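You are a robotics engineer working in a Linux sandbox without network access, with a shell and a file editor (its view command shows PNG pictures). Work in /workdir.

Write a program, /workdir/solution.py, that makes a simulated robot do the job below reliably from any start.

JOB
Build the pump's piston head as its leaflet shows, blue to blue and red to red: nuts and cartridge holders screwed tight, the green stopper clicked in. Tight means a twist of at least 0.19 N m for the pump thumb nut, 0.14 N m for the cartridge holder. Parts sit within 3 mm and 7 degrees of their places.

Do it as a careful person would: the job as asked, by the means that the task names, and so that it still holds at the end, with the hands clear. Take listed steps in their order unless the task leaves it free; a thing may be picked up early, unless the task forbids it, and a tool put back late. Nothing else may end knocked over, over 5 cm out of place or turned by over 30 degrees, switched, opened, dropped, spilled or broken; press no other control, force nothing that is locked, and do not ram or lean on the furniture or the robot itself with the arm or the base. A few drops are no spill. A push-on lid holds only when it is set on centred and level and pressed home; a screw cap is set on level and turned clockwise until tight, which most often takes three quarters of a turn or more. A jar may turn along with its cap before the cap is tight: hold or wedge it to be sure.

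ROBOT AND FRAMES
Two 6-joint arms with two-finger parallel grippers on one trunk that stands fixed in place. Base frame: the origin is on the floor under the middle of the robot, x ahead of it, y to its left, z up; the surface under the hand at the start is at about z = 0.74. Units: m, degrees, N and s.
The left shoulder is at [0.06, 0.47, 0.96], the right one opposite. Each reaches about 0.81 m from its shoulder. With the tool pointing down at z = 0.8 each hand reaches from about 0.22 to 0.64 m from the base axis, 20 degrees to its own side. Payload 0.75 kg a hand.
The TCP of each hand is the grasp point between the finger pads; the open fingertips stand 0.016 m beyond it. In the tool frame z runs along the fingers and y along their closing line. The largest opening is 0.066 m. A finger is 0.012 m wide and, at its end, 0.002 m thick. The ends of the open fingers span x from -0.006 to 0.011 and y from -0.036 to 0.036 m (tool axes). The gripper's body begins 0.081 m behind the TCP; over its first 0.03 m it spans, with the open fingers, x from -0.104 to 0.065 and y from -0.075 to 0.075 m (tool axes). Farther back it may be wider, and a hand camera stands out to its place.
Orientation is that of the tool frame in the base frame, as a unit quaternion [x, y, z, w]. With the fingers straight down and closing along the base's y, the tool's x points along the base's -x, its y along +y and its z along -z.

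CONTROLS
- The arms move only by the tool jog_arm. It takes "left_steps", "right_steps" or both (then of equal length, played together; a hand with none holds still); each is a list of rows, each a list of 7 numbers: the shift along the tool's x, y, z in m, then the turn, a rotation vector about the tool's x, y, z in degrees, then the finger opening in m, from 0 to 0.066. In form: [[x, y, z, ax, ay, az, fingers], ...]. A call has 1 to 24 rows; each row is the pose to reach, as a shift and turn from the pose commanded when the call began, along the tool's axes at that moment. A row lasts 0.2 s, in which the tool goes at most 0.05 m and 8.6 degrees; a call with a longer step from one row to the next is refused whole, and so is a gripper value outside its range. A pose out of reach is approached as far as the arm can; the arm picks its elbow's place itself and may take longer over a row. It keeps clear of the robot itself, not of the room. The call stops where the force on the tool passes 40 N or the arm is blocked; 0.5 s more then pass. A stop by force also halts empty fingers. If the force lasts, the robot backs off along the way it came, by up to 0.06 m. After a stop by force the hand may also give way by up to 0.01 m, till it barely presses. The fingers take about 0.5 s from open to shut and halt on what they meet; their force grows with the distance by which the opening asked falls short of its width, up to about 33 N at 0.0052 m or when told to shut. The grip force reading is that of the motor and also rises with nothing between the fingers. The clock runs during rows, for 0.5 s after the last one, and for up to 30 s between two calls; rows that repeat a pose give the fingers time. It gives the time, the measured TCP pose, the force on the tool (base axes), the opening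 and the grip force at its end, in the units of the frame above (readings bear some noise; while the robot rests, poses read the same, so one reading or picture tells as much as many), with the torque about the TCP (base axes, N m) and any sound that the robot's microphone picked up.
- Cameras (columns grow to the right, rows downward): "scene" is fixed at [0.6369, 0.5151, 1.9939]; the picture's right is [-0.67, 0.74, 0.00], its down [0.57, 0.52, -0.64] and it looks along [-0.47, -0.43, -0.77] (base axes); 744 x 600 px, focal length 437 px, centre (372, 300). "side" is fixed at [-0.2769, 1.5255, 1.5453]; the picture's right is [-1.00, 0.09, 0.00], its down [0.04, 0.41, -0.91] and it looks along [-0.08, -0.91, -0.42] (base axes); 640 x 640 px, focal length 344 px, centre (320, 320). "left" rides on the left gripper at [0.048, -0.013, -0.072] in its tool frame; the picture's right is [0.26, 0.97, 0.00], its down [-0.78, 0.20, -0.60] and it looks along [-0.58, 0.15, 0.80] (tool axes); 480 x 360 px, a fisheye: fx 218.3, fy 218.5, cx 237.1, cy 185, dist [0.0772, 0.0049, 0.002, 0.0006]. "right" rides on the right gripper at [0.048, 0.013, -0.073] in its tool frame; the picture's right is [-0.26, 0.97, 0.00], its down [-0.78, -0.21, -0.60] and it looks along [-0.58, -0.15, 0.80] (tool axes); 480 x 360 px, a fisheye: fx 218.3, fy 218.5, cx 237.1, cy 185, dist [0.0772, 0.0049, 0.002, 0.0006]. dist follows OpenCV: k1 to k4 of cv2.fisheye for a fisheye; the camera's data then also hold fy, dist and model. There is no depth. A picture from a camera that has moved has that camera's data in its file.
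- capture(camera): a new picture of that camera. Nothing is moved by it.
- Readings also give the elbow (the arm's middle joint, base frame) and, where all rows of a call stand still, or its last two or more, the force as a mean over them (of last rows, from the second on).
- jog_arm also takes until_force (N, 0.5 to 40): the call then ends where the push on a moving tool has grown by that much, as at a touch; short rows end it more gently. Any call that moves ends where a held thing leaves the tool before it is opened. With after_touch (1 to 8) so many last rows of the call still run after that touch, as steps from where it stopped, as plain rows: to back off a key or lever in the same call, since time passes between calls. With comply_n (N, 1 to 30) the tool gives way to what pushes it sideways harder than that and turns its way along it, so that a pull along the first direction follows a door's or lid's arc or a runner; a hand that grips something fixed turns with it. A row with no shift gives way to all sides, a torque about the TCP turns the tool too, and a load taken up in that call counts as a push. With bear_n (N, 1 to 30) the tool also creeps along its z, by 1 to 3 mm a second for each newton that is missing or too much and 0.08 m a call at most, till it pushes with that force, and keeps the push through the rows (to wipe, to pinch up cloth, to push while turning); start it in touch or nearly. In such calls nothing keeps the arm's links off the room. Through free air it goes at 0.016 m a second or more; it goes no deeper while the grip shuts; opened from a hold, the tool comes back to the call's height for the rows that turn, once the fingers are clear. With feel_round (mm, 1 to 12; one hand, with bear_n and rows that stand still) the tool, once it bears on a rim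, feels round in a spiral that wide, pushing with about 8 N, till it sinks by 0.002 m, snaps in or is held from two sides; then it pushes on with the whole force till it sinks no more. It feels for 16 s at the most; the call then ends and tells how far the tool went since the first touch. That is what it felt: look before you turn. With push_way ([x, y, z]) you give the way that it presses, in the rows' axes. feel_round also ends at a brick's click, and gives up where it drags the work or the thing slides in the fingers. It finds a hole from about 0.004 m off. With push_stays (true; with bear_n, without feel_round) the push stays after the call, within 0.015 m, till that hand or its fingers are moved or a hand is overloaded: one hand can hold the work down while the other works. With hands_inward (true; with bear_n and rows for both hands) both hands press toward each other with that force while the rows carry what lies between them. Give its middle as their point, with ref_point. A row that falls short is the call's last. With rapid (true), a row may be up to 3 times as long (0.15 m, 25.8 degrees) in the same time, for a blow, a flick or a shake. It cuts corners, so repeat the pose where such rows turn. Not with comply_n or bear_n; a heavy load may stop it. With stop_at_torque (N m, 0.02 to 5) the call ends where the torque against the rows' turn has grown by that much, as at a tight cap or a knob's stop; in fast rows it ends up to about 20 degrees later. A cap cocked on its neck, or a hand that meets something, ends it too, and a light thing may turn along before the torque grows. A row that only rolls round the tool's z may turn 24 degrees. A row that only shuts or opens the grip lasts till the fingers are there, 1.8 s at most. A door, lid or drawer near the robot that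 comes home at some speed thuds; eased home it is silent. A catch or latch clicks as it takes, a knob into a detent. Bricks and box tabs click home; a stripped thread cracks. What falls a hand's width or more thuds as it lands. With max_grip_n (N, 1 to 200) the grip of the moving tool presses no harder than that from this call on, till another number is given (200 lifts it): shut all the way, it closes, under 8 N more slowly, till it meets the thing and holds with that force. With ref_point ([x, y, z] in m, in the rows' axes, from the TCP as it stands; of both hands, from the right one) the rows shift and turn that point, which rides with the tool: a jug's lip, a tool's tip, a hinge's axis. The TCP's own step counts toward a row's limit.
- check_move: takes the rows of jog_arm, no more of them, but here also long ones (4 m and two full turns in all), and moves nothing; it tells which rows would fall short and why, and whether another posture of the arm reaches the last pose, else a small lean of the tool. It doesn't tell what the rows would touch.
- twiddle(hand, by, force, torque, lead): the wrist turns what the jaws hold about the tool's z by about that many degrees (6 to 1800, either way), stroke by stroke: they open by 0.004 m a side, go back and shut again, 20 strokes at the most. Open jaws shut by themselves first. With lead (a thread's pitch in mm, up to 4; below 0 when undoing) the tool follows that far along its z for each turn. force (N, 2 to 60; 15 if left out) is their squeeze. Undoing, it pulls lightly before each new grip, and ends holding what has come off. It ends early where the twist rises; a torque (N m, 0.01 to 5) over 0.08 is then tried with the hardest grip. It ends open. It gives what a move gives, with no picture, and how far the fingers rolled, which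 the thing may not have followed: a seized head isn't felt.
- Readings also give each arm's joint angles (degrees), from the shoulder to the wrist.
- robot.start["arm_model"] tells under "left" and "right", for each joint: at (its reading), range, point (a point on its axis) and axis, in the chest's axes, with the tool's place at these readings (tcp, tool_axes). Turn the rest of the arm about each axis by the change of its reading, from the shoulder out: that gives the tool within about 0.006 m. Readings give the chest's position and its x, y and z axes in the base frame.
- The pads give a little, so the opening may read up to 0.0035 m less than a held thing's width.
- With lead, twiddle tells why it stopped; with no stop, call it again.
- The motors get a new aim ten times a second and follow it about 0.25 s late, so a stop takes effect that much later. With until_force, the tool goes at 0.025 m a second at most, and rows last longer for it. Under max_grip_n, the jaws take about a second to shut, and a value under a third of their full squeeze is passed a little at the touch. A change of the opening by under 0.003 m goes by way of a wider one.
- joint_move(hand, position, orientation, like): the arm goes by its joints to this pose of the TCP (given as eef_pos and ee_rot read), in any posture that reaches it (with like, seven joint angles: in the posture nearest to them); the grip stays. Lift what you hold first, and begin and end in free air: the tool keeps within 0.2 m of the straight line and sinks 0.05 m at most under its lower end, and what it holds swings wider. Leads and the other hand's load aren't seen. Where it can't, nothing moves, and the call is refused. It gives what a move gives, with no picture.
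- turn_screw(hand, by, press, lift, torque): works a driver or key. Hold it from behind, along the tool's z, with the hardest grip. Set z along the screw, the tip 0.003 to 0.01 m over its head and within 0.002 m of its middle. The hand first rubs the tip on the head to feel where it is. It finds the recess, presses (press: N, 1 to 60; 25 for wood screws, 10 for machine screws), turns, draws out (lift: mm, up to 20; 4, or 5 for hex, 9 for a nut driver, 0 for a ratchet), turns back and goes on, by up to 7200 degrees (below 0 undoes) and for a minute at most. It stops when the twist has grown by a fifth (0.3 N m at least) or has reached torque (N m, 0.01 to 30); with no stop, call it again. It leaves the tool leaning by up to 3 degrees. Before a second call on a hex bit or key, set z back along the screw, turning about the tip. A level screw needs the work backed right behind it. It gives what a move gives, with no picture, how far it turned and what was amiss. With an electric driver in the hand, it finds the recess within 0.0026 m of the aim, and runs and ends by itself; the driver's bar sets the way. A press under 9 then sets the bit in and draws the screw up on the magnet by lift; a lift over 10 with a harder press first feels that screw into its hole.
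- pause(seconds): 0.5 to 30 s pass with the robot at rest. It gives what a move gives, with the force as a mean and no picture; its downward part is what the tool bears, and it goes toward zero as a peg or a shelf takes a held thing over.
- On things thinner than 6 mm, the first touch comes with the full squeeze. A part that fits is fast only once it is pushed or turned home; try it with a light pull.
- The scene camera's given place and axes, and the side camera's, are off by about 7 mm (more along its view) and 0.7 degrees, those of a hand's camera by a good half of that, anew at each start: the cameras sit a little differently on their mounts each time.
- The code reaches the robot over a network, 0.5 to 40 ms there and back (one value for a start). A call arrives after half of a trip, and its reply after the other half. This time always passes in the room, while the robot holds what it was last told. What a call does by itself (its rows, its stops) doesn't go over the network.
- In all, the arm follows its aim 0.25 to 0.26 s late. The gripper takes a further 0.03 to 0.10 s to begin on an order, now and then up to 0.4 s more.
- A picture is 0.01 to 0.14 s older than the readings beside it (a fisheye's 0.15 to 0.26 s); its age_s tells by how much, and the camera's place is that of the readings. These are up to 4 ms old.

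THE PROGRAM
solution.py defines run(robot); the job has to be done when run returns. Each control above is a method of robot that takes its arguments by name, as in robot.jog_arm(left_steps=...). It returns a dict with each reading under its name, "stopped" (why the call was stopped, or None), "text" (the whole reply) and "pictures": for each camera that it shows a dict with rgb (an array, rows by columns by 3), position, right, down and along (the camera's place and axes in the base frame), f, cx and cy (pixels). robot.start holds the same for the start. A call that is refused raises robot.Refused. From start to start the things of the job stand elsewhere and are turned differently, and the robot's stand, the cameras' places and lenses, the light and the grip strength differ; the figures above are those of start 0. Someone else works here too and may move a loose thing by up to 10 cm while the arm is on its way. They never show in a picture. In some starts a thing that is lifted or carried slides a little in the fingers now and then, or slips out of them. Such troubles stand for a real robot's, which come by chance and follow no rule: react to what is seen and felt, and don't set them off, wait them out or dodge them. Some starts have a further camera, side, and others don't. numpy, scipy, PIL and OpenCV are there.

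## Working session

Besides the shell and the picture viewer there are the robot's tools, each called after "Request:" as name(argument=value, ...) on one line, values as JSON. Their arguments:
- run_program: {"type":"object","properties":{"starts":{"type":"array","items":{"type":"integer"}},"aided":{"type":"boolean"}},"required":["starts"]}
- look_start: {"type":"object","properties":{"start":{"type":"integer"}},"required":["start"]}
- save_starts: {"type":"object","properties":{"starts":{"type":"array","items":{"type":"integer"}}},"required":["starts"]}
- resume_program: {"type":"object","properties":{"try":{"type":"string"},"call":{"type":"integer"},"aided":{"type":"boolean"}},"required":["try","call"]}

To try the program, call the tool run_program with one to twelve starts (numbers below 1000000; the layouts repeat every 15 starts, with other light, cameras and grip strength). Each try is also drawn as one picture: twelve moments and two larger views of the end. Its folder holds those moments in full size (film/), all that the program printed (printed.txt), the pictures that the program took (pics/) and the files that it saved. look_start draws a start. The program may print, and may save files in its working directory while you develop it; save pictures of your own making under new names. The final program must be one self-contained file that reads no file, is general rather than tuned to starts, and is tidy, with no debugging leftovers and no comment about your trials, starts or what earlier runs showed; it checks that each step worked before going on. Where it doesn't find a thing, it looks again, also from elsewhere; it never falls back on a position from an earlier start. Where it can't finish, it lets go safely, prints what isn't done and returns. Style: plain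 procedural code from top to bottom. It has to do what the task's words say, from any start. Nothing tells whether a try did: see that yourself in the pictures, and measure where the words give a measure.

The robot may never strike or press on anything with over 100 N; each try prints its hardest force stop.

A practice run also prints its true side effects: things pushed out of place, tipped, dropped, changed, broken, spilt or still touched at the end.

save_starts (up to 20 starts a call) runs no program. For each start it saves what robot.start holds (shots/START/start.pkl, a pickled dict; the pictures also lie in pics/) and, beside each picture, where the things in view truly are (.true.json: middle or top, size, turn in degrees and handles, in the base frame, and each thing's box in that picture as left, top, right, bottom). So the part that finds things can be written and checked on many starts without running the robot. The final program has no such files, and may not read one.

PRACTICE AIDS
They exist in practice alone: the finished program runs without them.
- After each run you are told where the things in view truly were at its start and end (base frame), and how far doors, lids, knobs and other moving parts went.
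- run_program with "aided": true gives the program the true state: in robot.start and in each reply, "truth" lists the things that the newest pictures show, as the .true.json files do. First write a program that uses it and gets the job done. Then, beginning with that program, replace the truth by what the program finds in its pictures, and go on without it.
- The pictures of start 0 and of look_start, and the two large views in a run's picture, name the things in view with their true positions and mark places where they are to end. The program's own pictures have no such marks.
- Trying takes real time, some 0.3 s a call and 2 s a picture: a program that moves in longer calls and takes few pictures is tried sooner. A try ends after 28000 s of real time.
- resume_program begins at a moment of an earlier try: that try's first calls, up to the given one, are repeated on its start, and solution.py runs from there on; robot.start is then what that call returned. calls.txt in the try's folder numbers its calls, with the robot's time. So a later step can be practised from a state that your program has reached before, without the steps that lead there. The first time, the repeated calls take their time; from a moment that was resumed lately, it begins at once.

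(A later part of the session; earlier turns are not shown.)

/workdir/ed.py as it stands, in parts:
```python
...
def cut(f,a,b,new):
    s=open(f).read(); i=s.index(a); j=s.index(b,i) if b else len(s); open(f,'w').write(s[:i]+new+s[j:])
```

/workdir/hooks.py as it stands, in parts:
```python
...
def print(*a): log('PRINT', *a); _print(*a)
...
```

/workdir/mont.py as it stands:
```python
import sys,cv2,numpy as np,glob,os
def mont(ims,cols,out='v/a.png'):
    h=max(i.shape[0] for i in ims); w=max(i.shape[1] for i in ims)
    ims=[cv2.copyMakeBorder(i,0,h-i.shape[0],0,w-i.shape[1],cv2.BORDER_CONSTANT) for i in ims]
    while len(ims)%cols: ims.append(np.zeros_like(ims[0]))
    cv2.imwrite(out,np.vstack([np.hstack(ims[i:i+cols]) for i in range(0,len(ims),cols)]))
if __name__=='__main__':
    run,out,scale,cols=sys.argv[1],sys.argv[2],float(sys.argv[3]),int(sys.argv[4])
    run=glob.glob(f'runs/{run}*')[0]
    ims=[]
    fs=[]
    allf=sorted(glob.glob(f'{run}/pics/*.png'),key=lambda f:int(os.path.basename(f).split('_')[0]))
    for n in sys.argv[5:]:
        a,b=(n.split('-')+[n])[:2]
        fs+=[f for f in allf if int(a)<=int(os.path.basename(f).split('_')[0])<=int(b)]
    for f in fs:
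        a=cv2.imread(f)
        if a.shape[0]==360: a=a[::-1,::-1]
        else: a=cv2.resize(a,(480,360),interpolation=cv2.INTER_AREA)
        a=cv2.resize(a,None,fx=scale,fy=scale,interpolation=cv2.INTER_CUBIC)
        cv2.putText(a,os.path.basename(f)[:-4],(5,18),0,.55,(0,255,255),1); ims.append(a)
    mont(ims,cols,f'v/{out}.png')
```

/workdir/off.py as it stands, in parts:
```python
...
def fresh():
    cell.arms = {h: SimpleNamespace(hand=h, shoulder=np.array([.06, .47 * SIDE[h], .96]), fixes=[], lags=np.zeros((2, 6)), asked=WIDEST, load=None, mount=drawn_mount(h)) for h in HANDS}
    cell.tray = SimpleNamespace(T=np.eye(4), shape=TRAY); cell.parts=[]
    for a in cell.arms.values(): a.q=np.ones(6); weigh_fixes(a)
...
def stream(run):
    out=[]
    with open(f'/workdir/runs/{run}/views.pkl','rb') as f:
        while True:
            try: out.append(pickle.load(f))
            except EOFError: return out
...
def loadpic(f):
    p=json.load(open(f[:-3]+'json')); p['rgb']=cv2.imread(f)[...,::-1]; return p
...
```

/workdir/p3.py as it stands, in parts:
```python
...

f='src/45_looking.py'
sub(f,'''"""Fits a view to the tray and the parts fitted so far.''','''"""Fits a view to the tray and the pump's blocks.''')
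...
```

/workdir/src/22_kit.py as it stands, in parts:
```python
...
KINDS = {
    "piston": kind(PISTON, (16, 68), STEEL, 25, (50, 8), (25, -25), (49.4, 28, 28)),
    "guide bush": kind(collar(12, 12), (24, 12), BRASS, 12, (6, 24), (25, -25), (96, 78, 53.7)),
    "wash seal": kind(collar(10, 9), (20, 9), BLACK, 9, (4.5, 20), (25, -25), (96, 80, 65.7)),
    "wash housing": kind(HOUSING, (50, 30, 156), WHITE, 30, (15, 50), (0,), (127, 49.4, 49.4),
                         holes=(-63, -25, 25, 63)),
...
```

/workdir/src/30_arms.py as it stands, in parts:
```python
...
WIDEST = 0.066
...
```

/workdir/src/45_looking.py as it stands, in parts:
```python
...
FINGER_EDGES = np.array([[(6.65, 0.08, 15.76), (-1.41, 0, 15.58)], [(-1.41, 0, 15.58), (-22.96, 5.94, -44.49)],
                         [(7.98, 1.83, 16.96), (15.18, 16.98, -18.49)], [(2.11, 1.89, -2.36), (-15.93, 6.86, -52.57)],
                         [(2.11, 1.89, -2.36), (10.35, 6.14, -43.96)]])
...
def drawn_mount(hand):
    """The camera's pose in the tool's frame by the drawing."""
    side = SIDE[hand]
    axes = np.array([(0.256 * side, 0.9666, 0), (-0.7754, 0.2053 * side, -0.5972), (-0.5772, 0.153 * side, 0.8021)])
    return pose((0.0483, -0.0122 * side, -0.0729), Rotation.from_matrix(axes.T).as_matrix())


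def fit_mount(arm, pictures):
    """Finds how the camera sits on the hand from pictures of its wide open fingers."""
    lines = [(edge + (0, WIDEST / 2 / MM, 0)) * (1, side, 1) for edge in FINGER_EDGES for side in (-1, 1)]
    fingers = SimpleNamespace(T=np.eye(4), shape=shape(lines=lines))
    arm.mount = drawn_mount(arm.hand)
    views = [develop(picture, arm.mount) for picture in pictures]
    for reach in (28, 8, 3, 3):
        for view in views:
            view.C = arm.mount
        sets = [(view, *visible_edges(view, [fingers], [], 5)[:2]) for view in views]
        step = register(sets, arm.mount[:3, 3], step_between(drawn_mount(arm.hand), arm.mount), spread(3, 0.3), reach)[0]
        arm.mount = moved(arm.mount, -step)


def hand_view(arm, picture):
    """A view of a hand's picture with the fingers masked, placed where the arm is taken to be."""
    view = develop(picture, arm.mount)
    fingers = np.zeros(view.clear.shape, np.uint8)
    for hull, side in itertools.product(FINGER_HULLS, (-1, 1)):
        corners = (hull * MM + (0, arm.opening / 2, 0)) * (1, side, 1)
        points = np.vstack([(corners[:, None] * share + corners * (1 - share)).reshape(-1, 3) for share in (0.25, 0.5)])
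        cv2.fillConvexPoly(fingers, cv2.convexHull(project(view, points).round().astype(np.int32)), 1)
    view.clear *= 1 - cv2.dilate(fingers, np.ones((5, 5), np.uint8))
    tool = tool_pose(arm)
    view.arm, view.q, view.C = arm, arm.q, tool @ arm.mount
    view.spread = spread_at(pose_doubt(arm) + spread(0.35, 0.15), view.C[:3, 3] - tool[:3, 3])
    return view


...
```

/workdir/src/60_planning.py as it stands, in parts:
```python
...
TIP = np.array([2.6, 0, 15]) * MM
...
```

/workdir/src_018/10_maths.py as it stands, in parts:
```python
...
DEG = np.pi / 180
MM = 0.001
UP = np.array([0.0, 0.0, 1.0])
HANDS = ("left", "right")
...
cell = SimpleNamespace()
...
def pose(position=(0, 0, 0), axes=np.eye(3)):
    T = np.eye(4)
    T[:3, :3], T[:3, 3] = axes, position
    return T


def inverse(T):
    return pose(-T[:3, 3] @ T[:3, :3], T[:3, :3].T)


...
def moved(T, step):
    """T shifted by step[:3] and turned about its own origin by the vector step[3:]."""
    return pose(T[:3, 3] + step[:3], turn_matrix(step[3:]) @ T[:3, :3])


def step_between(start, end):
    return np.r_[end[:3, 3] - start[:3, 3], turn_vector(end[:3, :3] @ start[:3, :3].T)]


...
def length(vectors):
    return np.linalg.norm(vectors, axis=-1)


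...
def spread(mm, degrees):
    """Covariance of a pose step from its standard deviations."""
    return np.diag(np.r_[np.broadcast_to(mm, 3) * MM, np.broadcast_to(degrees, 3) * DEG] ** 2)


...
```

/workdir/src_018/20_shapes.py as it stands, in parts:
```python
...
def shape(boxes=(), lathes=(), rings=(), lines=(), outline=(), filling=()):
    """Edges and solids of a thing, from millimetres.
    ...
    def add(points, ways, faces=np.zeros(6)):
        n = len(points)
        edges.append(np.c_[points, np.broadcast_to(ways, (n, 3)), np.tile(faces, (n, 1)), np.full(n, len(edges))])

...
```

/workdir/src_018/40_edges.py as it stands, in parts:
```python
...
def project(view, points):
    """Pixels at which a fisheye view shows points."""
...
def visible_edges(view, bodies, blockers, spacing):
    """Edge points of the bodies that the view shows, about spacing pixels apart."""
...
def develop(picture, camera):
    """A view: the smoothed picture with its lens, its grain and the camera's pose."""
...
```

View /workdir/v/a.png

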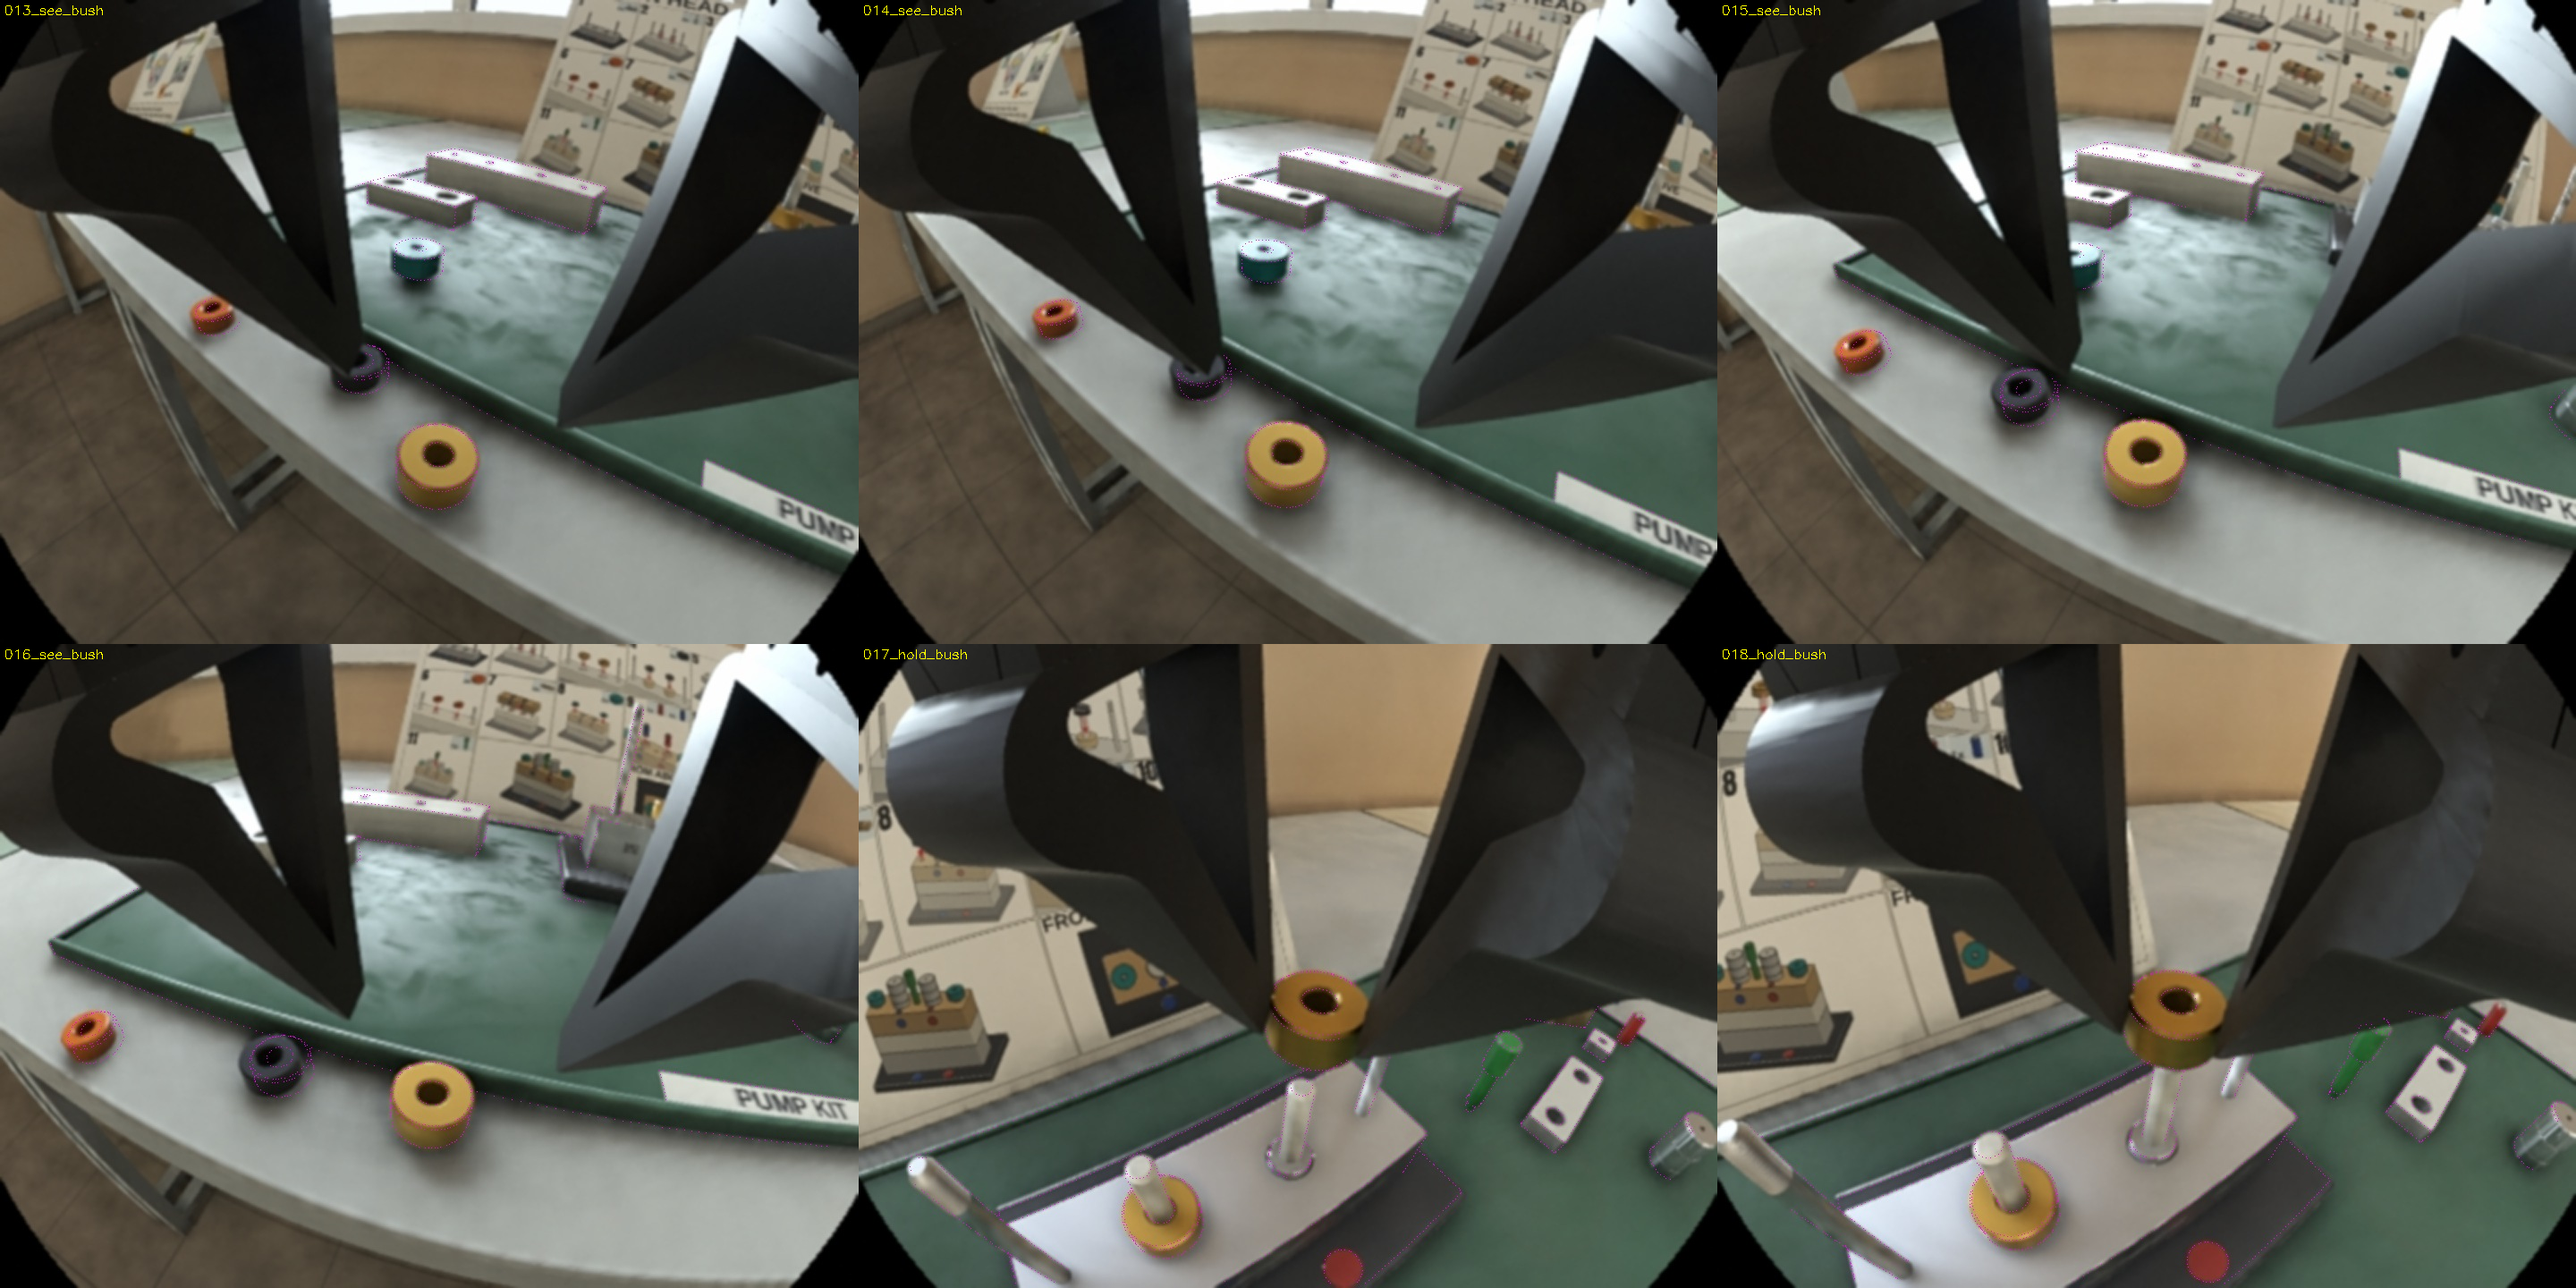

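```bash
cd /workdir; cat off.py data.py | head -70; cat > f1.py <<'E'
import glob,pickle,sys
exec(open('off.py').read())
for run in sorted(glob.glob('runs/02[0-2]*')):
    try: vs=list(stream(run+'/views.pkl'))
    except Exception as e: continue
    out=run[5:]
    for h in HANDS:
        v=[x for x in vs if x['hand']==h]
        if not v: continue
        m=v[0]['mount']; s=step_between(drawn_mount(h),m)
        hs=[(inverse(x['C']@inverse(m))@x['T']@pose(KINDS[x['name']].grip_height*UP))[:3,3]-TIP for x in v if x['tag']=='hold' and not KINDS[x['name']].long]
        out+=' %s %s %s hold %s'%(h[0],(s[:3]/MM).round(1),(s[3:]/DEG).round(2),(np.median(hs,0)/MM).round(1) if hs else '')
    print(out)
E
python3 f1.py; cat src/40_edges.py | sed -n 1,200p
```

```text
# offline helpers: loads src + dev
import glob,pickle,json,os,sys,time
exec('\n'.join(open(f).read() for f in sorted(glob.glob('/workdir/src/*.py'))),globals())
exec(open('/workdir/dev.py').read(),globals())
from mont import mont
def fresh():
    cell.arms = {h: SimpleNamespace(hand=h, shoulder=np.array([.06, .47 * SIDE[h], .96]), fixes=[], lags=np.zeros((2, 6)), asked=WIDEST, load=None, mount=drawn_mount(h)) for h in HANDS}
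    cell.tray = SimpleNamespace(T=np.eye(4), shape=TRAY); cell.parts=[]
    for a in cell.arms.values(): a.q=np.ones(6); weigh_fixes(a)
def rview(r):
    a=cell.arms[r[0]]; a.q=r[1]; a.opening=r[2]; return hand_view(a,r[3])
def recs(n): return pickle.load(open(sorted(glob.glob(f'/workdir/runs/*_start{n}/rec.pkl'))[-1],'rb'))
BASES={0:(505,0),1:(505,0),4:(505,0),7:(505,0),8:(505,0),12:(505,0),2:(555,100),3:(555,50),14:(555,50),5:(555,0),10:(555,0),6:(605,-100),9:(505,-50),11:(505,100),13:(555,-50)}
NAMES = {'pump piston': 'piston', 'pump thumb nut': 'thumb nut', 'inlet check cartridge': 'inlet cartridge', 'outlet check cartridge': 'outlet cartridge', 'purge stopper': 'stopper'}
EXTRA={0:('stopper',.587,-.084,.746),1:('thumb nut',.559,.149,.746),3:('stopper',.46,-.203,.746),6:('stopper',.508,-.5,.74),13:('stopper',.399,-.032,.746)}
def truth(n):
    th=json.load(open(f'/workdir/shots/{n%15}/pics/000_scene.true.json'))['things']; out=[]
    B=cell.tray.T@inverse(pose((*np.array(BASES[n%15])/1000,.746)))
    if n%15 in EXTRA: e=EXTRA[n%15]; th.append(dict(name=e[0],centre=e[1:],foot_top_z=[e[3]],yaw=0,tilt=0))
    for t in th:
        m=NAMES.get(t['name'],t['name'])
        out.append(SimpleNamespace(name=m,kind=KINDS[m],shape=KINDS[m].shape,fitted=False,tilt=t['tilt'],T=B@pose([*t['centre'][:2],t['foot_top_z'][0]],rot_z((t['yaw']+90)*DEG*bool(KINDS[m].long)))))
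    return out
def surveyed(n,redo=False):
    f=f'/tmp/sv{n}.pkl'; R=recs(n); fresh(); views=[]
    if os.path.exists(f) and not redo:
        cell.tray.T,m,Cs=pickle.load(open(f,'rb'))
        for h in HANDS: cell.arms[h].mount=m[h]
        for r,C in zip(R[4:],Cs): v=rview(r); v.C=C; v.located=True; balance(v); views.append(v)
        return views
    fit_mount(cell.arms['left'],[R[0][3],R[1][3]]); fit_mount(cell.arms['right'],[R[2][3],R[3][3]])
    cell.tray.T=find_tray([rview(r) for r in R[:4]])
    for r in R[4:]:
        v=rview(r); locate(v); balance(v); views.append(v)
    pickle.dump((cell.tray.T,{h:cell.arms[h].mount for h in HANDS},[v.C for v in views]),open(f,'wb')); return views
def stream(run):
    out=[]
    with open(f'/workdir/runs/{run}/views.pkl','rb') as f:
        while True:
            try: out.append(pickle.load(f))
            except EOFError: return out
def body(name,T,fitted=False): return SimpleNamespace(name=name,kind=KINDS.get(name),shape=KINDS[name].shape if name in KINDS else DRIVE,T=T,fitted=fitted)
def picfiles(run):
    calls=[l.split() for l in open(f'/workdir/runs/{run}/calls.txt')]
    caps=[int(c[0]) for c in calls if len(c)>3 and c[3]=='capture']
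    fs=sorted(f for f in glob.glob(f'/workdir/runs/{run}/pics/*.png') if not os.path.basename(f).startswith('000_'))
    fs.sort(key=lambda f:int(os.path.basename(f).split('_')[0]))
    return dict(zip(caps[::-1],fs[::-1]))
def loadpic(f):
    p=json.load(open(f[:-3]+'json')); p['rgb']=cv2.imread(f)[...,::-1]; return p
def reload_view(run,d,files=None):
    fresh(); a=cell.arms[d['hand']]; a.q,a.opening,a.mount=d['q'],d['opening'],d['mount']; cell.tray.T=d['tray']
    cell.parts=[body(*p) for p in d['parts']]
    v=hand_view(a,loadpic((files or picfiles(run))[d['n']])); v.C,v.spread=d['C'],d['spread']; balance(v); return v
# labelled surveys
from z2 import *
EXTRA.update({2:('stopper',.534,-.05,.746),4:None,7:('stopper',.421,-.236,.746),10:('stopper',.528,-.188,.746),12:('stopper',.404,-.251,.746),14:('stopper',.363,-.194,.746),9:('stopper',.276,-.189,.74)}); EXTRA.pop(4)
SETS=[0,1,3,4,5,6,7,11]+[('014_start15',42),('014_start23',42),('014_start24',42)]+[(f'015_start{n}',42) for n in (17,21,22,25,27,28,29,38)]
def load_set(s):
    if isinstance(s,int):
        views=surveyed(s); n=s; cell.table=SimpleNamespace(T=cell.tray.T,shape=TABLE)
        for v,r in zip(views,recs(s)[4:]): v.raw=r[3]['rgb']
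        f=f'/tmp/leaf{s}.pkl'
        if not os.path.exists(f): pickle.dump(find_leaflet(views).T,open(f,'wb'))
        cell.leaflet=SimpleNamespace(T=pickle.load(open(f,'rb')),shape=LEAFLET)
    else: views=stock_views(*s); n=int(s[0].split('start')[1])
    f=f'/workdir/labels/{n}.pkl'; os.makedirs('/workdir/labels',exist_ok=True)
    if not os.path.exists(f):
        if isinstance(s,int): take_stock(views)
        found=cell.parts; out=[]

# ---------------------------------------------------------------- fitting shapes to pictures

def project(view, points):
    """Pixels at which a fisheye view shows points."""
    local = within(view.C, points)
    radius = np.hypot(local[..., 0], local[..., 1]) + 1e-12
    angle = np.arctan2(radius, local[..., 2])
    bent = angle * np.polyval([*view.dist[::-1], 1], np.minimum(angle, 1.6) ** 2)
    return view.centre + view.focal * local[..., :2] * (bent / radius)[..., None]


def sight(view, pixels):
    """Directions in which a view looks at pixels."""
    flat = (np.asarray(pixels, float) - view.centre) / view.focal
    angles = np.linspace(0, 1.6, 400)
    angle = np.interp(length(flat), angles * np.polyval([*view.dist[::-1], 1], angles ** 2), angles)[..., None]
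    return np.concatenate([unit(flat) * np.sin(angle), np.cos(angle)], -1) @ view.C[:3, :3].T


def sample(image, pixels):
    """Bilinear samples at a table of pixels; zero outside the picture."""
    pixels = np.asarray(pixels, np.float32)
    return cv2.remap(image, pixels[..., 0], pixels[..., 1], cv2.INTER_LINEAR)


def hidden(eye, points, bodies, shrink=0.4 * MM):
    """Tells for each point whether a body stands between it and the eye."""
    covered = np.zeros(len(points), bool)
    for body in bodies:
        start = within(body.T, eye)
        ray = within(body.T, points) - start + 1e-12
        for box in body.shape.boxes:
            a, b = (box[:3] - box[3:] + shrink - start) / ray, (box[:3] + box[3:] - shrink - start) / ray
            covered |= np.maximum(np.minimum(a, b).max(1), 0) < np.minimum(np.maximum(a, b).min(1), 1)
        flat = ray[:, 0] ** 2 + ray[:, 1] ** 2
        for x, y, z0, z1, r0, r1 in body.shape.cones:
            offset = start[:2] - (x, y)
            middle = -(ray[:, :2] @ offset) / flat
            half = np.sqrt(np.maximum(middle ** 2 - (offset @ offset - (min(r0, r1) - shrink) ** 2) / flat, 0))
            a, b = (z0 + shrink - start[2]) / ray[:, 2], (z1 - shrink - start[2]) / ray[:, 2]
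            covered |= (np.maximum(np.maximum(middle - half, np.minimum(a, b)), 0)
                        < np.minimum(np.minimum(middle + half, np.maximum(a, b)), 1))
    return covered


def contours(body, eye):
    """Points, directions and numbers of the edges that a body turns to the eye."""
    local = within(body.T, eye)
    edges = body.shape.edges
    towards = local - edges[:, :3]
    edges = edges[~(((towards * edges[:, 6:9]).sum(1) > 0) & ((towards * edges[:, 9:12]).sum(1) > 0))]
    points, ways, numbers = [edges[:, :3]], [edges[:, 3:6]], [edges[:, 12]]
    for index, (x, y, z0, z1, r0, r1) in enumerate(body.shape.cones):
        ratio = (r0 + (r1 - r0) * (local[2] - z0) / (z1 - z0)) / length(local[:2] - (x, y))
        for side in (-1, 1) if abs(ratio) < 0.9 else ():
            angle = heading(local[:2] - (x, y)) + side * np.arccos(ratio)
            a, b = (np.array([x + r * np.cos(angle), y + r * np.sin(angle), z]) for r, z in ((r0, z0), (r1, z1)))
            n = max(2, int((z1 - z0) / MM))
            points.append(a + np.outer((np.arange(n) + 0.5) / n, b - a))
            ways.append(np.tile(unit(b - a), (n, 1)))
            numbers.append(np.full(n, 500 + 2 * index + (side > 0)))
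    return carried(body.T, np.vstack(points)), np.vstack(ways) @ body.T[:3, :3].T, np.concatenate(numbers)


def visible_edges(view, bodies, blockers, spacing):
    """Edge points of the bodies that the view shows, about spacing pixels apart."""
    eye = view.C[:3, 3]
    found = [contours(body, eye) for body in bodies]
    points, ways = np.vstack([f[0] for f in found]), np.vstack([f[1] for f in found])
    numbers = np.concatenate([f[2] + 1000 * i for i, f in enumerate(found)])
    pixels = project(view, points)
    run = np.cumsum(np.minimum(length(np.diff(pixels, axis=0, prepend=pixels[:1])), spacing)) // spacing
    keep = np.flatnonzero((np.diff(run, prepend=-1) > 0) & (sample(view.clear, pixels[None])[0] > 0.99))
    keep = keep[~hidden(eye, points[keep], bodies)]
    keep = keep[~hidden(eye, points[keep], blockers, -0.3 * MM)]
    return points[keep], ways[keep], numbers[keep]


def edge_responses(view, points, ways, reach):
    """How sharply the picture changes across each edge point, in half-pixel steps out to reach."""
    pixels = project(view, points)
    along = unit(project(view, points + 1e-4 * ways) - pixels)
    across = along[:, ::-1] * (1, -1)
    line = pixels[:, None] + np.arange(-2 * reach - 1, 2 * reach + 2)[:, None] / 2 * across[:, None]
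    profile = sum(sample(view.image, line + shift * along[:, None]) for shift in (-1.2, 0, 1.2)) / 3
    response = length(profile[:, 2:] - profile[:, :-2]) / view.grain
    return pixels, across, response, sample(view.clear, line[:, 1:-1]) > 0.5


def edge_peaks(response, clear, reach):
    """Offsets and merits of the strongest few edges along each line."""
    before, here, after = response[:, :-2], response[:, 1:-1], response[:, 2:]
    strength = np.where((here > before) & (here >= after) & clear[:, 1:-1], here, 0)
    offset = (np.arange(here.shape[1]) + 1 + 0.5 * (after - before) / np.maximum(2 * here - before - after, 1e-6)) / 2
    best = np.argsort(-strength, axis=1)[:, :2 + reach // 3]
    strength = np.take_along_axis(strength, best, 1)
    merit = strength ** 2 / (strength ** 2 + 4) * (strength > 1) * (strength / (strength[:, :1] + 1e-6)) ** 0.35
    return np.clip(np.take_along_axis(offset, best, 1) - reach, -reach, reach), merit


def register(sets, centre, mean, covariance, reach):
    """The small rigid step about centre that lays edge points onto the edges in their pictures.

    sets holds (view, points, directions). Several guesses drawn from the prior are refined together
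    and the best one is kept. Gives the step, its covariance and each point's merit.
    """
    slopes, offsets, merits = [], [], []
    for view, points, ways in sets:
        pixels, across, response, clear = edge_responses(view, points, ways, reach)
        slope = np.stack([((project(view, points + 1e-5 * e) - pixels) * across).sum(1) / 1e-5 for e in np.eye(3)], 1)
        slopes.append(np.c_[slope, np.cross(points - centre, slope)])
        offset, merit = edge_peaks(response, clear, reach)
        offsets.append(offset)
        merits.append(merit)
    root = np.linalg.cholesky(covariance)
    slope, merit = np.vstack(slopes), np.vstack(merits).astype(np.float32)
    offset = (np.vstack(offsets) - (slope @ mean)[:, None]).astype(np.float32)
    slope = slope @ root
    outer = (slope[:, :, None] * slope[:, None, :]).reshape(-1, 36)
    # Neighbouring points share their errors, so many points count for less than their number.
    trust = 1 / (0.25 + len(slope) / 250)
    guesses = np.linalg.solve(root, -mean)[None]
    widths = [1.5, 1.0, 0.7, 0.7]
    if reach > 4:
        guesses = np.vstack([guesses, np.random.default_rng(0).normal(size=(10 * reach, 6))])
        widths = [reach / 5 + 1, reach / 6 + 1, reach / 10 + 1, 1.5] + widths
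    rows = np.arange(len(slope))
    for width in widths:
        miss = offset - (guesses @ slope.T).astype(np.float32)[:, :, None]
        fits = merit * np.exp(np.float32(-0.5 / width ** 2) * miss ** 2)
        weight, aim = fits.max(2), offset[rows, fits.argmax(2)]
        order = np.argsort(0.5 * (guesses ** 2).sum(1) - trust * weight.sum(1))[:max(4, len(guesses) // 2)]
        weight, aim = weight[order], aim[order]
        normal = trust * (weight @ outer).reshape(-1, 6, 6) + np.eye(6)
        guesses = np.linalg.solve(normal, trust * ((weight * aim) @ slope)[:, :, None])[:, :, 0]
    return mean + root @ guesses[0], root @ np.linalg.inv(normal[0]) @ root.T, weight[0]


def fit_camera(view, landmarks, blockers, covariance, reaches=(8, 3)):
    """Corrects view.C so that the landmarks fit the picture. Sets view.spread and view.match."""
    prior = view.C
    view.spread, view.match, view.support = covariance, 0.0, 0.0
    for reach in reaches:
        points, ways, _ = visible_edges(view, landmarks, blockers, 3 if reach < 5 else 6)
        if len(points) < 15:
            return
        step, view.spread, merit = register([(view, points, ways)], view.C[:3, 3], step_between(prior, view.C),
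                                            covariance, reach)
        view.C = moved(view.C, -step)
        view.match, view.support = merit.mean(), merit.sum()


def fit_body(views, form, prior, covariance, blockers, reaches=(8, 3)):
    """Where a shape stands, from views that are located. Gives its pose, spread and match."""
    body = SimpleNamespace(shape=form, T=prior, spread=covariance, match=0.0)
    for reach in reaches:
        sets = [(view, *visible_edges(view, [body], blockers, 1.5 if reach < 5 else 2.5)[:2]) for view in views]
        sets = [each for each in sets if len(each[1]) > 5]
        if not sets:
            break
        step, body.spread, merit = register(sets, body.T[:3, 3], step_between(body.T, prior), covariance, reach)
        body.T, body.match = moved(body.T, step), merit.sum() / max(len(merit), 40)
    return body


def develop(picture, camera):
    """A view: the smoothed picture with its lens, its grain and the camera's pose."""
    rgb = picture["rgb"].astype(np.float32)
    view = SimpleNamespace(C=camera, focal=np.array([picture["f"], picture["fy"]]), dist=np.array(picture["dist"]),
                           centre=np.array([picture["cx"], picture["cy"]]), image=cv2.GaussianBlur(rgb, (0, 0), 0.6))
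    rows, columns = np.indices(rgb.shape[:2])
    inside = length((np.dstack([columns, rows]) - view.centre) / view.focal) < 1.13
    inside[:2], inside[-2:], inside[:, :2], inside[:, -2:] = False, False, False, False
    view.clear = inside.astype(np.float32)
    view.grain = 1.0 + 0.7 * np.median(length(np.diff(view.image[40:-40:3, 60:-60], axis=1)))
    return view
```

```bash
cd /workdir; sed -i "s|stream(run+'/views.pkl')|stream(run[5:])|" f1.py; python3 f1.py | sed 's/  */ /g; s/\[ /[/g'
```

```text
020_start56 r [2.2 -3.9 -5.6] [-0.18 0.21 0.2 ] hold 
021_start56 l [0.9 -1.1 4.2] [-0.21 -0.11 -0.13] hold [-1.6 -0.1 -1.3] r [2.2 -3.9 -5.6] [-0.18 0.21 0.2 ] hold 
022_start62 l [-2.2 4. 2.2] [-0.1 -0.02 0.19] hold [-0.7 -2.6 -1.3]
022_start63 l [1.3 0.2 -2.3] [-0.44 0.03 -0.03] hold [0.1 -0. -0.1] r [3.2 1. 0. ] [-0.12 0.09 -0.33] hold [-1.7 -0.5 4.3]
022_start64 l [4.1 -3.6 -1.1] [0.11 -0.05 -0.26] hold [-1. 0. 0.2] r [2.9 -1.8 -2. ] [-0.14 -0.06 0.14] hold [2.1 -0.1 -0.9]
022_start65 l [3.8 -5.1 -2.7] [0.11 -0.08 -0.13] hold [0.3 -0.2 -0.4] r [-0.5 2.1 4.3] [0. 0.27 -0.04] hold [0.7 0.2 -0.2]
022_start66 l [2.7 -0.7 0.6] [0.23 0.03 -0.25] hold [-0.8 0.1 0.1] r [-2.2 -2. 0. ] [-0.19 0.29 0.02] hold [0.1 0. 0.4]
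022_start67 l [-5.5 -1.2 1. ] [-0.2 -0.35 -0.11] hold [0. -0. -0.1] r [1.8 3.4 -2.8] [0.23 -0.14 -0.19] hold [-0.3 0.1 0.4]
022_start69 l [-4.8 -1.7 3.6] [-0.31 -0.27 0.2 ] hold [0.4 1.3 -3.1] r [1.4 0.9 -4. ] [-0.11 -0.1 -0.24] hold [-0.8 -0. -0.5]
022_start70 l [-1.8 2.5 5.1] [-0.25 -0.27 0.18] hold [-0.2 -0.1 -0.3] r [1.2 0.9 -0.6] [0.24 -0.14 -0.01] hold [-0.8 0.1 -1.5]
022_start71 l [-2.5 -0.2 -2. ] [-0.2 -0.02 -0.07] hold [-0.6 0. 1. ] r [3.1 -2.9 -2.9] [0.03 0.23 -0.02] hold [-1. -0. -0.]
022_start72 l [-1.9 -4.3 -3.2] [0.15 0.1 0.16] hold [-0.1 0. -0.2] r [-7.1 -0.4 2.5] [-0.13 0.07 -0.3 ] hold [0.5 0.1 -0.3]
022_start73 l [1.3 2.9 -7.5] [-0.29 0.14 0.06] hold [0.4 -0. 0.1] r [-1.3 -0.5 1. ] [-0.11 -0.17 -0.04] hold [0.4 0. 0. ]
022_start74 l [-0.5 0.5 -6.9] [-0.04 -0.43 -0.26] hold [-0.2 -0.1 0.1] r [2.6 1. -0.5] [0.03 0.21 -0.31] hold [-0.4 0.1 -0. ]
```

```bash
cd /workdir; ls runs/022_start62/pics | head -30 | tr '\n' ' '; cat mont.py; cat > f2.py <<'E'
exec(open('off.py').read())
def first_pics(run,h,n=2):
    fs=sorted(glob.glob(f'runs/{run}/pics/*_{h}.png'),key=lambda f:int(os.path.basename(f).split('_')[0]))
    return [loadpic(f) for f in fs[:n]]
def draw(p,m,op=WIDEST,sc=2):
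    v=develop(p,m); im=cv2.resize((255*(p['rgb'][...,::-1]/255.)**.6).astype(np.uint8),None,fx=sc,fy=sc,interpolation=cv2.INTER_CUBIC)
    for e in FINGER_EDGES:
        for s in (-1,1):
            a,b=(e*MM+(0,op/2,0))*(1,s,1)
            for u in project(v,a+np.linspace(0,1,25)[:,None]*(b-a)): cv2.circle(im,tuple(((u+.5)*sc-.5).round().astype(int)),1,(255,0,255),-1)
    return im
if __name__=='__main__':
    ims=[]
    for run,h in (('022_start62','left'),('022_start69','left'),('022_start63','right')):
        m=[x for x in stream(run) if x['hand']==h][0]['mount']
        for p in first_pics(run,h): ims.append(draw(p,m)[:560,150:900] if h=='left' else draw(p,m)[:560,60:810])
    mont(ims,2)
E
python3 f2.py
```

```text
000_left.json 000_left.png 000_right.json 000_right.png 000_scene.json 000_scene.png 000_side.json 000_side.png 002_left.json 002_left.png 004_right.json 004_right.png 008_left.json 008_left.png 010_left.json 010_left.png 013_left.json 013_left.png 015_left.json 015_left.png 017_left.json 017_left.png 020_left.json 020_left.png 022_left.json 022_left.png 024_left.json 024_left.png 027_left.json 027_left.png import sys,cv2,numpy as np,glob,os
def mont(ims,cols,out='v/a.png'):
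    h=max(i.shape[0] for i in ims); w=max(i.shape[1] for i in ims)
    ims=[cv2.copyMakeBorder(i,0,h-i.shape[0],0,w-i.shape[1],cv2.BORDER_CONSTANT) for i in ims]
    while len(ims)%cols: ims.append(np.zeros_like(ims[0]))
    cv2.imwrite(out,np.vstack([np.hstack(ims[i:i+cols]) for i in range(0,len(ims),cols)]))
if __name__=='__main__':
    run,out,scale,cols=sys.argv[1],sys.argv[2],float(sys.argv[3]),int(sys.argv[4])
    run=glob.glob(f'runs/{run}*')[0]
    ims=[]
    fs=[]
    allf=sorted(glob.glob(f'{run}/pics/*.png'),key=lambda f:int(os.path.basename(f).split('_')[0]))
    for n in sys.argv[5:]:
        a,b=(n.split('-')+[n])[:2]
        fs+=[f for f in allf if int(a)<=int(os.path.basename(f).split('_')[0])<=int(b)]
    for f in fs:
        a=cv2.imread(f)
        if a.shape[0]==360: a=a[::-1,::-1]
        else: a=cv2.resize(a,(480,360),interpolation=cv2.INTER_AREA)
        a=cv2.resize(a,None,fx=scale,fy=scale,interpolation=cv2.INTER_CUBIC)
        cv2.putText(a,os.path.basename(f)[:-4],(5,18),0,.55,(0,255,255),1); ims.append(a)
    mont(ims,cols,f'v/{out}.png')
```

View /workdir/v/a.png

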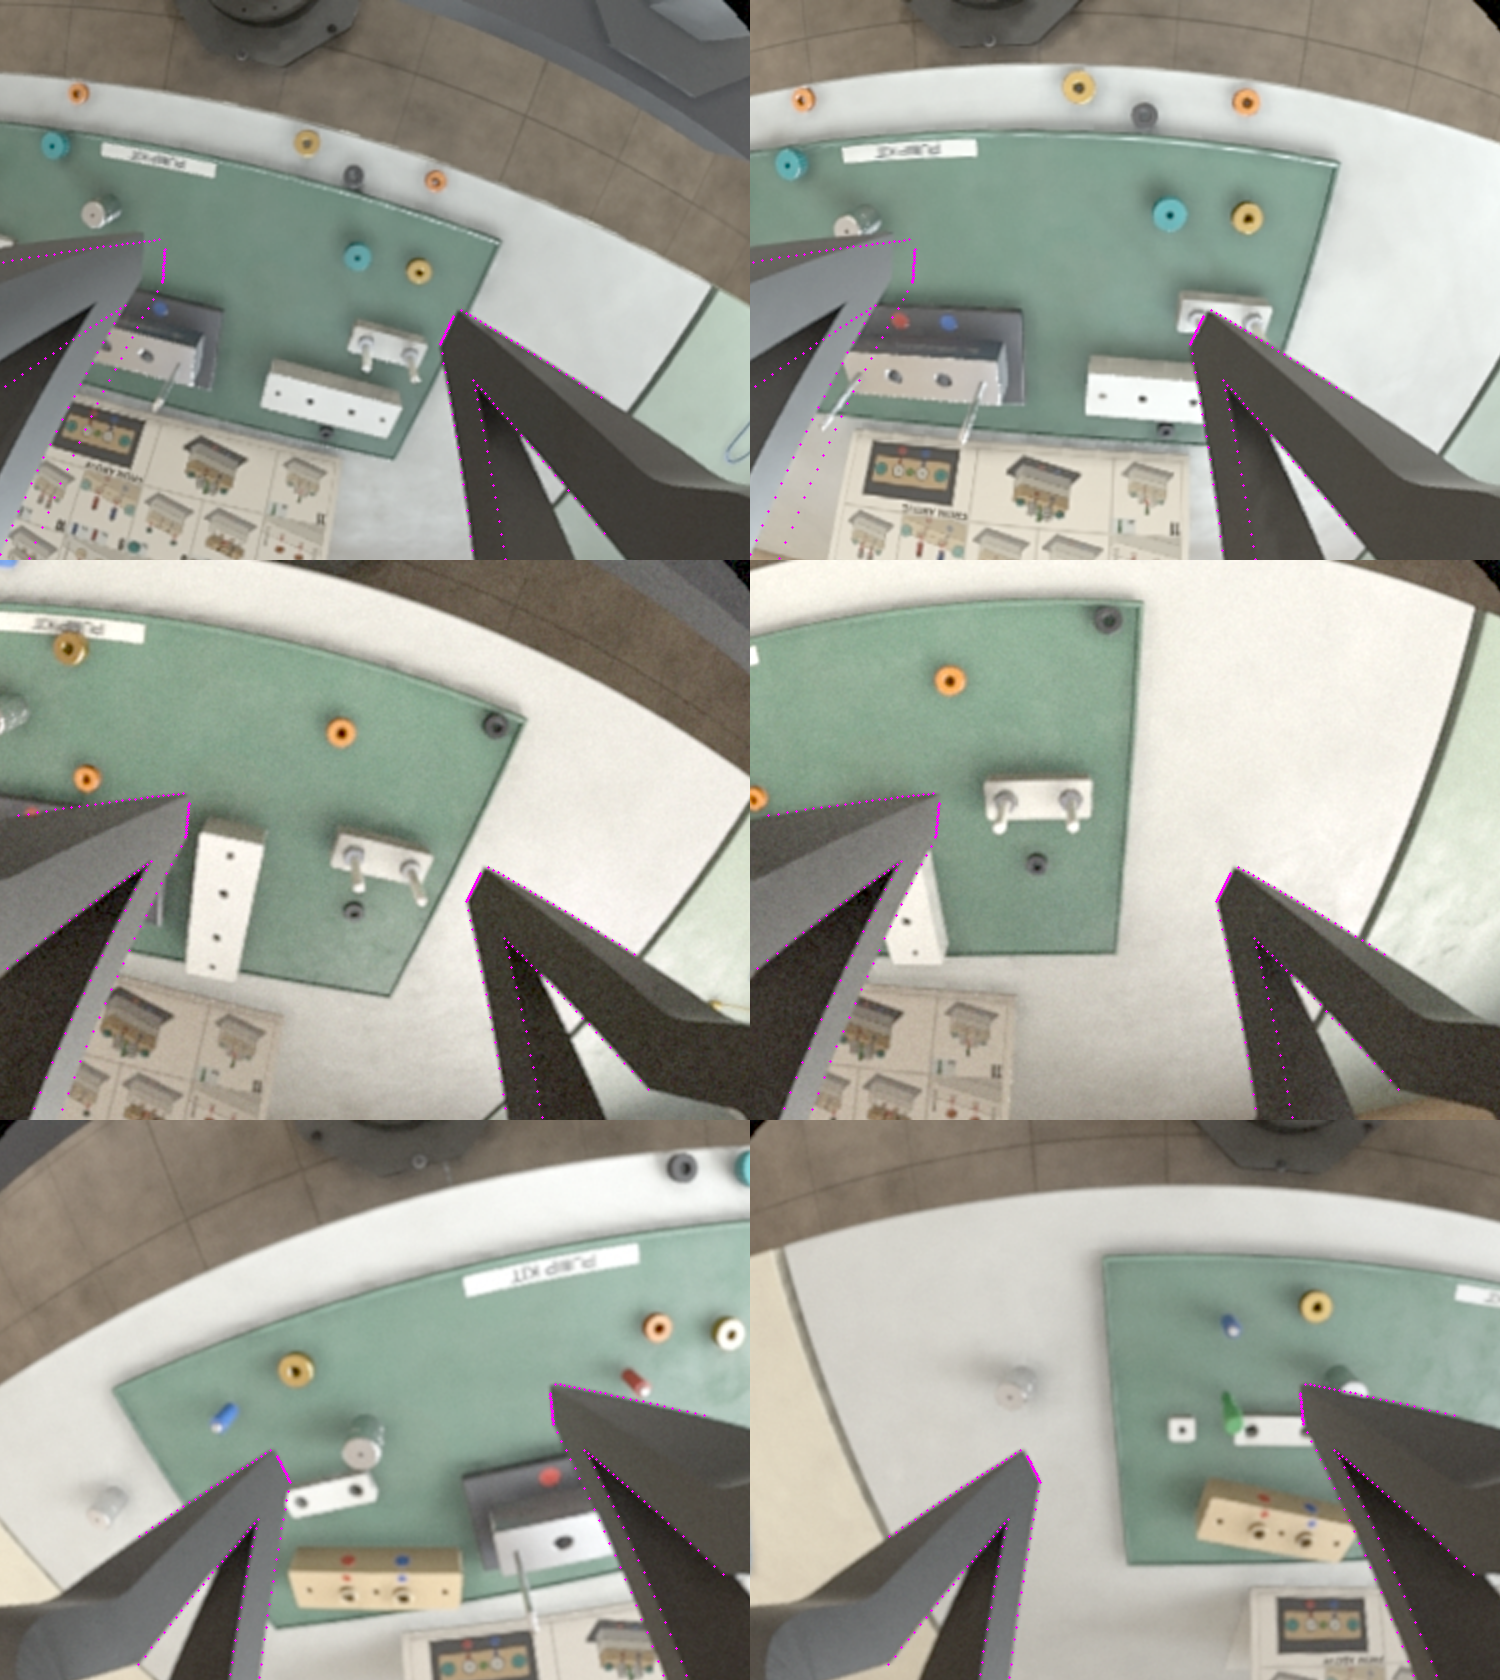

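```bash
cd /workdir; cat ed.py; python3 - <<'E'
from ed import *
cut('src/45_looking.py','def fit_mount','def hand_view','''def fit_mount(arm, pictures):
    """Finds how the camera sits on the hand from pictures of its wide open fingers, starting from many guesses."""
    lines = [(edge + (0, WIDEST / 2 / MM, 0)) * (1, side, 1) for edge in FINGER_EDGES for side in (-1, 1)]
    fingers = SimpleNamespace(T=np.eye(4), shape=shape(lines=lines))
    drawn, fits = drawn_mount(arm.hand), []
    views = [develop(picture, drawn) for picture in pictures]
    for offset in itertools.product((-6 * MM, 0, 6 * MM), repeat=3):
        mount = drawn @ pose(offset)
        for reach in (20, 8, 3, 3):
            for view in views:
                view.C = mount
            sets = [(view, *visible_edges(view, [fingers], [], 5)[:2]) for view in views]
            step, _, merit = register(sets, mount[:3, 3], step_between(drawn, mount), spread(3.5, 0.3), reach)
            mount = moved(mount, -step)
        fits.append((merit.mean(), mount))
    arm.mount = max(fits, key=lambda each: each[0])[1]


''')
E
cat > f3.py <<'E'
exec(open('f2.py').read().split("if __name__")[0])
seen=set(); fresh()
_r=register; L=[]
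def register(*a):
    r=_r(*a); L.append(r[2].mean()); return r
for run in sorted(os.path.basename(r) for r in glob.glob('runs/0*'))[::-1]:
    n=run.split('start')[1]
    if n in seen: continue
    try: vs=stream(run)
    except Exception: continue
    if not os.path.exists(f'runs/{run}/pics/002_left.png'): continue
    seen.add(n); out=run
    for h in HANDS:
        a=cell.arms[h]; L.clear(); t=time.time(); fit_mount(a,first_pics(run,h)); ms=np.array(L[3::4])
        old=[x['mount'] for x in vs if x['hand']==h]
        out+=' | %s best %.2f n %d diff %s'%((step_between(drawn_mount(h),a.mount)[:3]/MM).round(1),ms.max(),(ms>ms.max()-.03).sum(),'%.1f'%(length(step_between(old[0],a.mount)[:3])/MM) if old else '-')
    print(out,'%.1fs'%(time.time()-t),flush=True)
E
python3 f3.py | sed 's/  */ /g; s/\[ /[/g'
```

```text
def sub(f,a,b):
    s=open(f).read(); assert s.count(a)==1,(f,a,s.count(a)); open(f,'w').write(s.replace(a,b))
def cut(f,a,b,new):
    s=open(f).read(); i=s.index(a); j=s.index(b,i) if b else len(s); open(f,'w').write(s[:i]+new+s[j:])
022_start74 | [-0.5 0.5 -6.9] best 0.86 n 21 diff 0.0 | [2.6 1. -0.5] best 0.93 n 23 diff 0.0 0.8s
022_start73 | [1.3 2.9 -7.6] best 0.82 n 23 diff 0.0 | [-1.3 -0.5 1. ] best 0.87 n 23 diff 0.0 0.8s
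022_start72 | [-1.9 -4.3 -3.2] best 0.84 n 18 diff 0.0 | [-7.2 -0.4 2.5] best 0.92 n 13 diff 0.0 0.8s
022_start71 | [-2.5 -0.2 -2. ] best 0.82 n 21 diff 0.0 | [3. -2.9 -3. ] best 0.90 n 18 diff 0.1 0.8s
022_start70 | [-1.8 2.5 5.1] best 0.78 n 20 diff 0.0 | [1.2 0.9 -0.6] best 0.87 n 24 diff 0.0 0.8s
022_start69 | [-4.8 -1.7 3.6] best 0.79 n 16 diff 0.0 | [1.4 0.9 -4. ] best 0.90 n 22 diff 0.0 0.8s
022_start67 | [-5.5 -1.2 1. ] best 0.87 n 16 diff 0.0 | [1.8 3.4 -2.8] best 0.88 n 23 diff 0.0 0.8s
022_start66 | [2.7 -0.7 0.6] best 0.90 n 22 diff 0.0 | [-2.2 -2. -0. ] best 0.86 n 20 diff 0.0 0.9s
022_start65 | [3.8 -5.1 -2.7] best 0.81 n 17 diff 0.0 | [-0.5 2.1 4.3] best 0.84 n 22 diff 0.0 0.9s
022_start64 | [4.1 -3.6 -1.1] best 0.82 n 18 diff 0.0 | [2.9 -1.9 -2. ] best 0.87 n 20 diff 0.0 0.9s
022_start63 | [1.3 0.2 -2.3] best 0.82 n 23 diff 0.0 | [3.2 1. 0. ] best 0.91 n 23 diff 0.0 0.9s
022_start62 | [-5.8 5.9 8.2] best 0.83 n 1 diff 7.2 | [-0.6 0.7 1.1] best 0.89 n 24 diff - 0.9s
018_start56 | [0.9 -1.1 4.2] best 0.87 n 24 diff 0.0 | [2.2 -3.9 -5.6] best 0.83 n 17 diff 0.0 0.9s
018_start53 | [5.5 -1.5 -6.2] best 0.79 n 17 diff 0.0 | [0.3 6.2 -3. ] best 0.90 n 15 diff 0.0 0.9s
018_start52 | [-3.2 -1.5 5.4] best 0.78 n 17 diff 0.0 | [0.7 1.8 -5. ] best 0.91 n 22 diff 0.0 0.9s
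018_start51 | [-1.5 -1.6 5.4] best 0.88 n 19 diff 0.0 | [-1.5 0.3 2.6] best 0.93 n 23 diff 0.0 0.9s
018_start48 | [-0.9 0.2 2.3] best 0.81 n 22 diff 0.0 | [-3.1 0.8 -0.4] best 0.86 n 22 diff 0.0 0.9s
018_start47 | [-3.2 -3.1 2.8] best 0.82 n 18 diff 0.0 | [3.2 5. -6.6] best 0.85 n 17 diff 0.0 0.9s
018_start46 | [-0.7 -2.5 3.3] best 0.87 n 18 diff 0.0 | [6.8 -0.5 -5.9] best 0.94 n 17 diff 0.0 0.9s
018_start45 | [-1.6 -0.1 2.6] best 0.76 n 22 diff 0.0 | [-1.1 3.2 0.3] best 0.89 n 19 diff 0.0 0.8s
014_start24 | [2.3 -2.6 0.7] best 0.81 n 19 diff 0.0 | [0.2 2.2 0.8] best 0.79 n 24 diff 0.0 0.8s
014_start23 | [2.1 -0.7 1.8] best 0.83 n 21 diff 0.0 | [-2. 1.1 -1.3] best 0.89 n 23 diff 0.0 0.8s
014_start15 | [-5.1 1.9 -0.3] best 0.85 n 16 diff 0.0 | [4.3 2.2 -9. ] best 0.93 n 19 diff 0.0 0.8s
```

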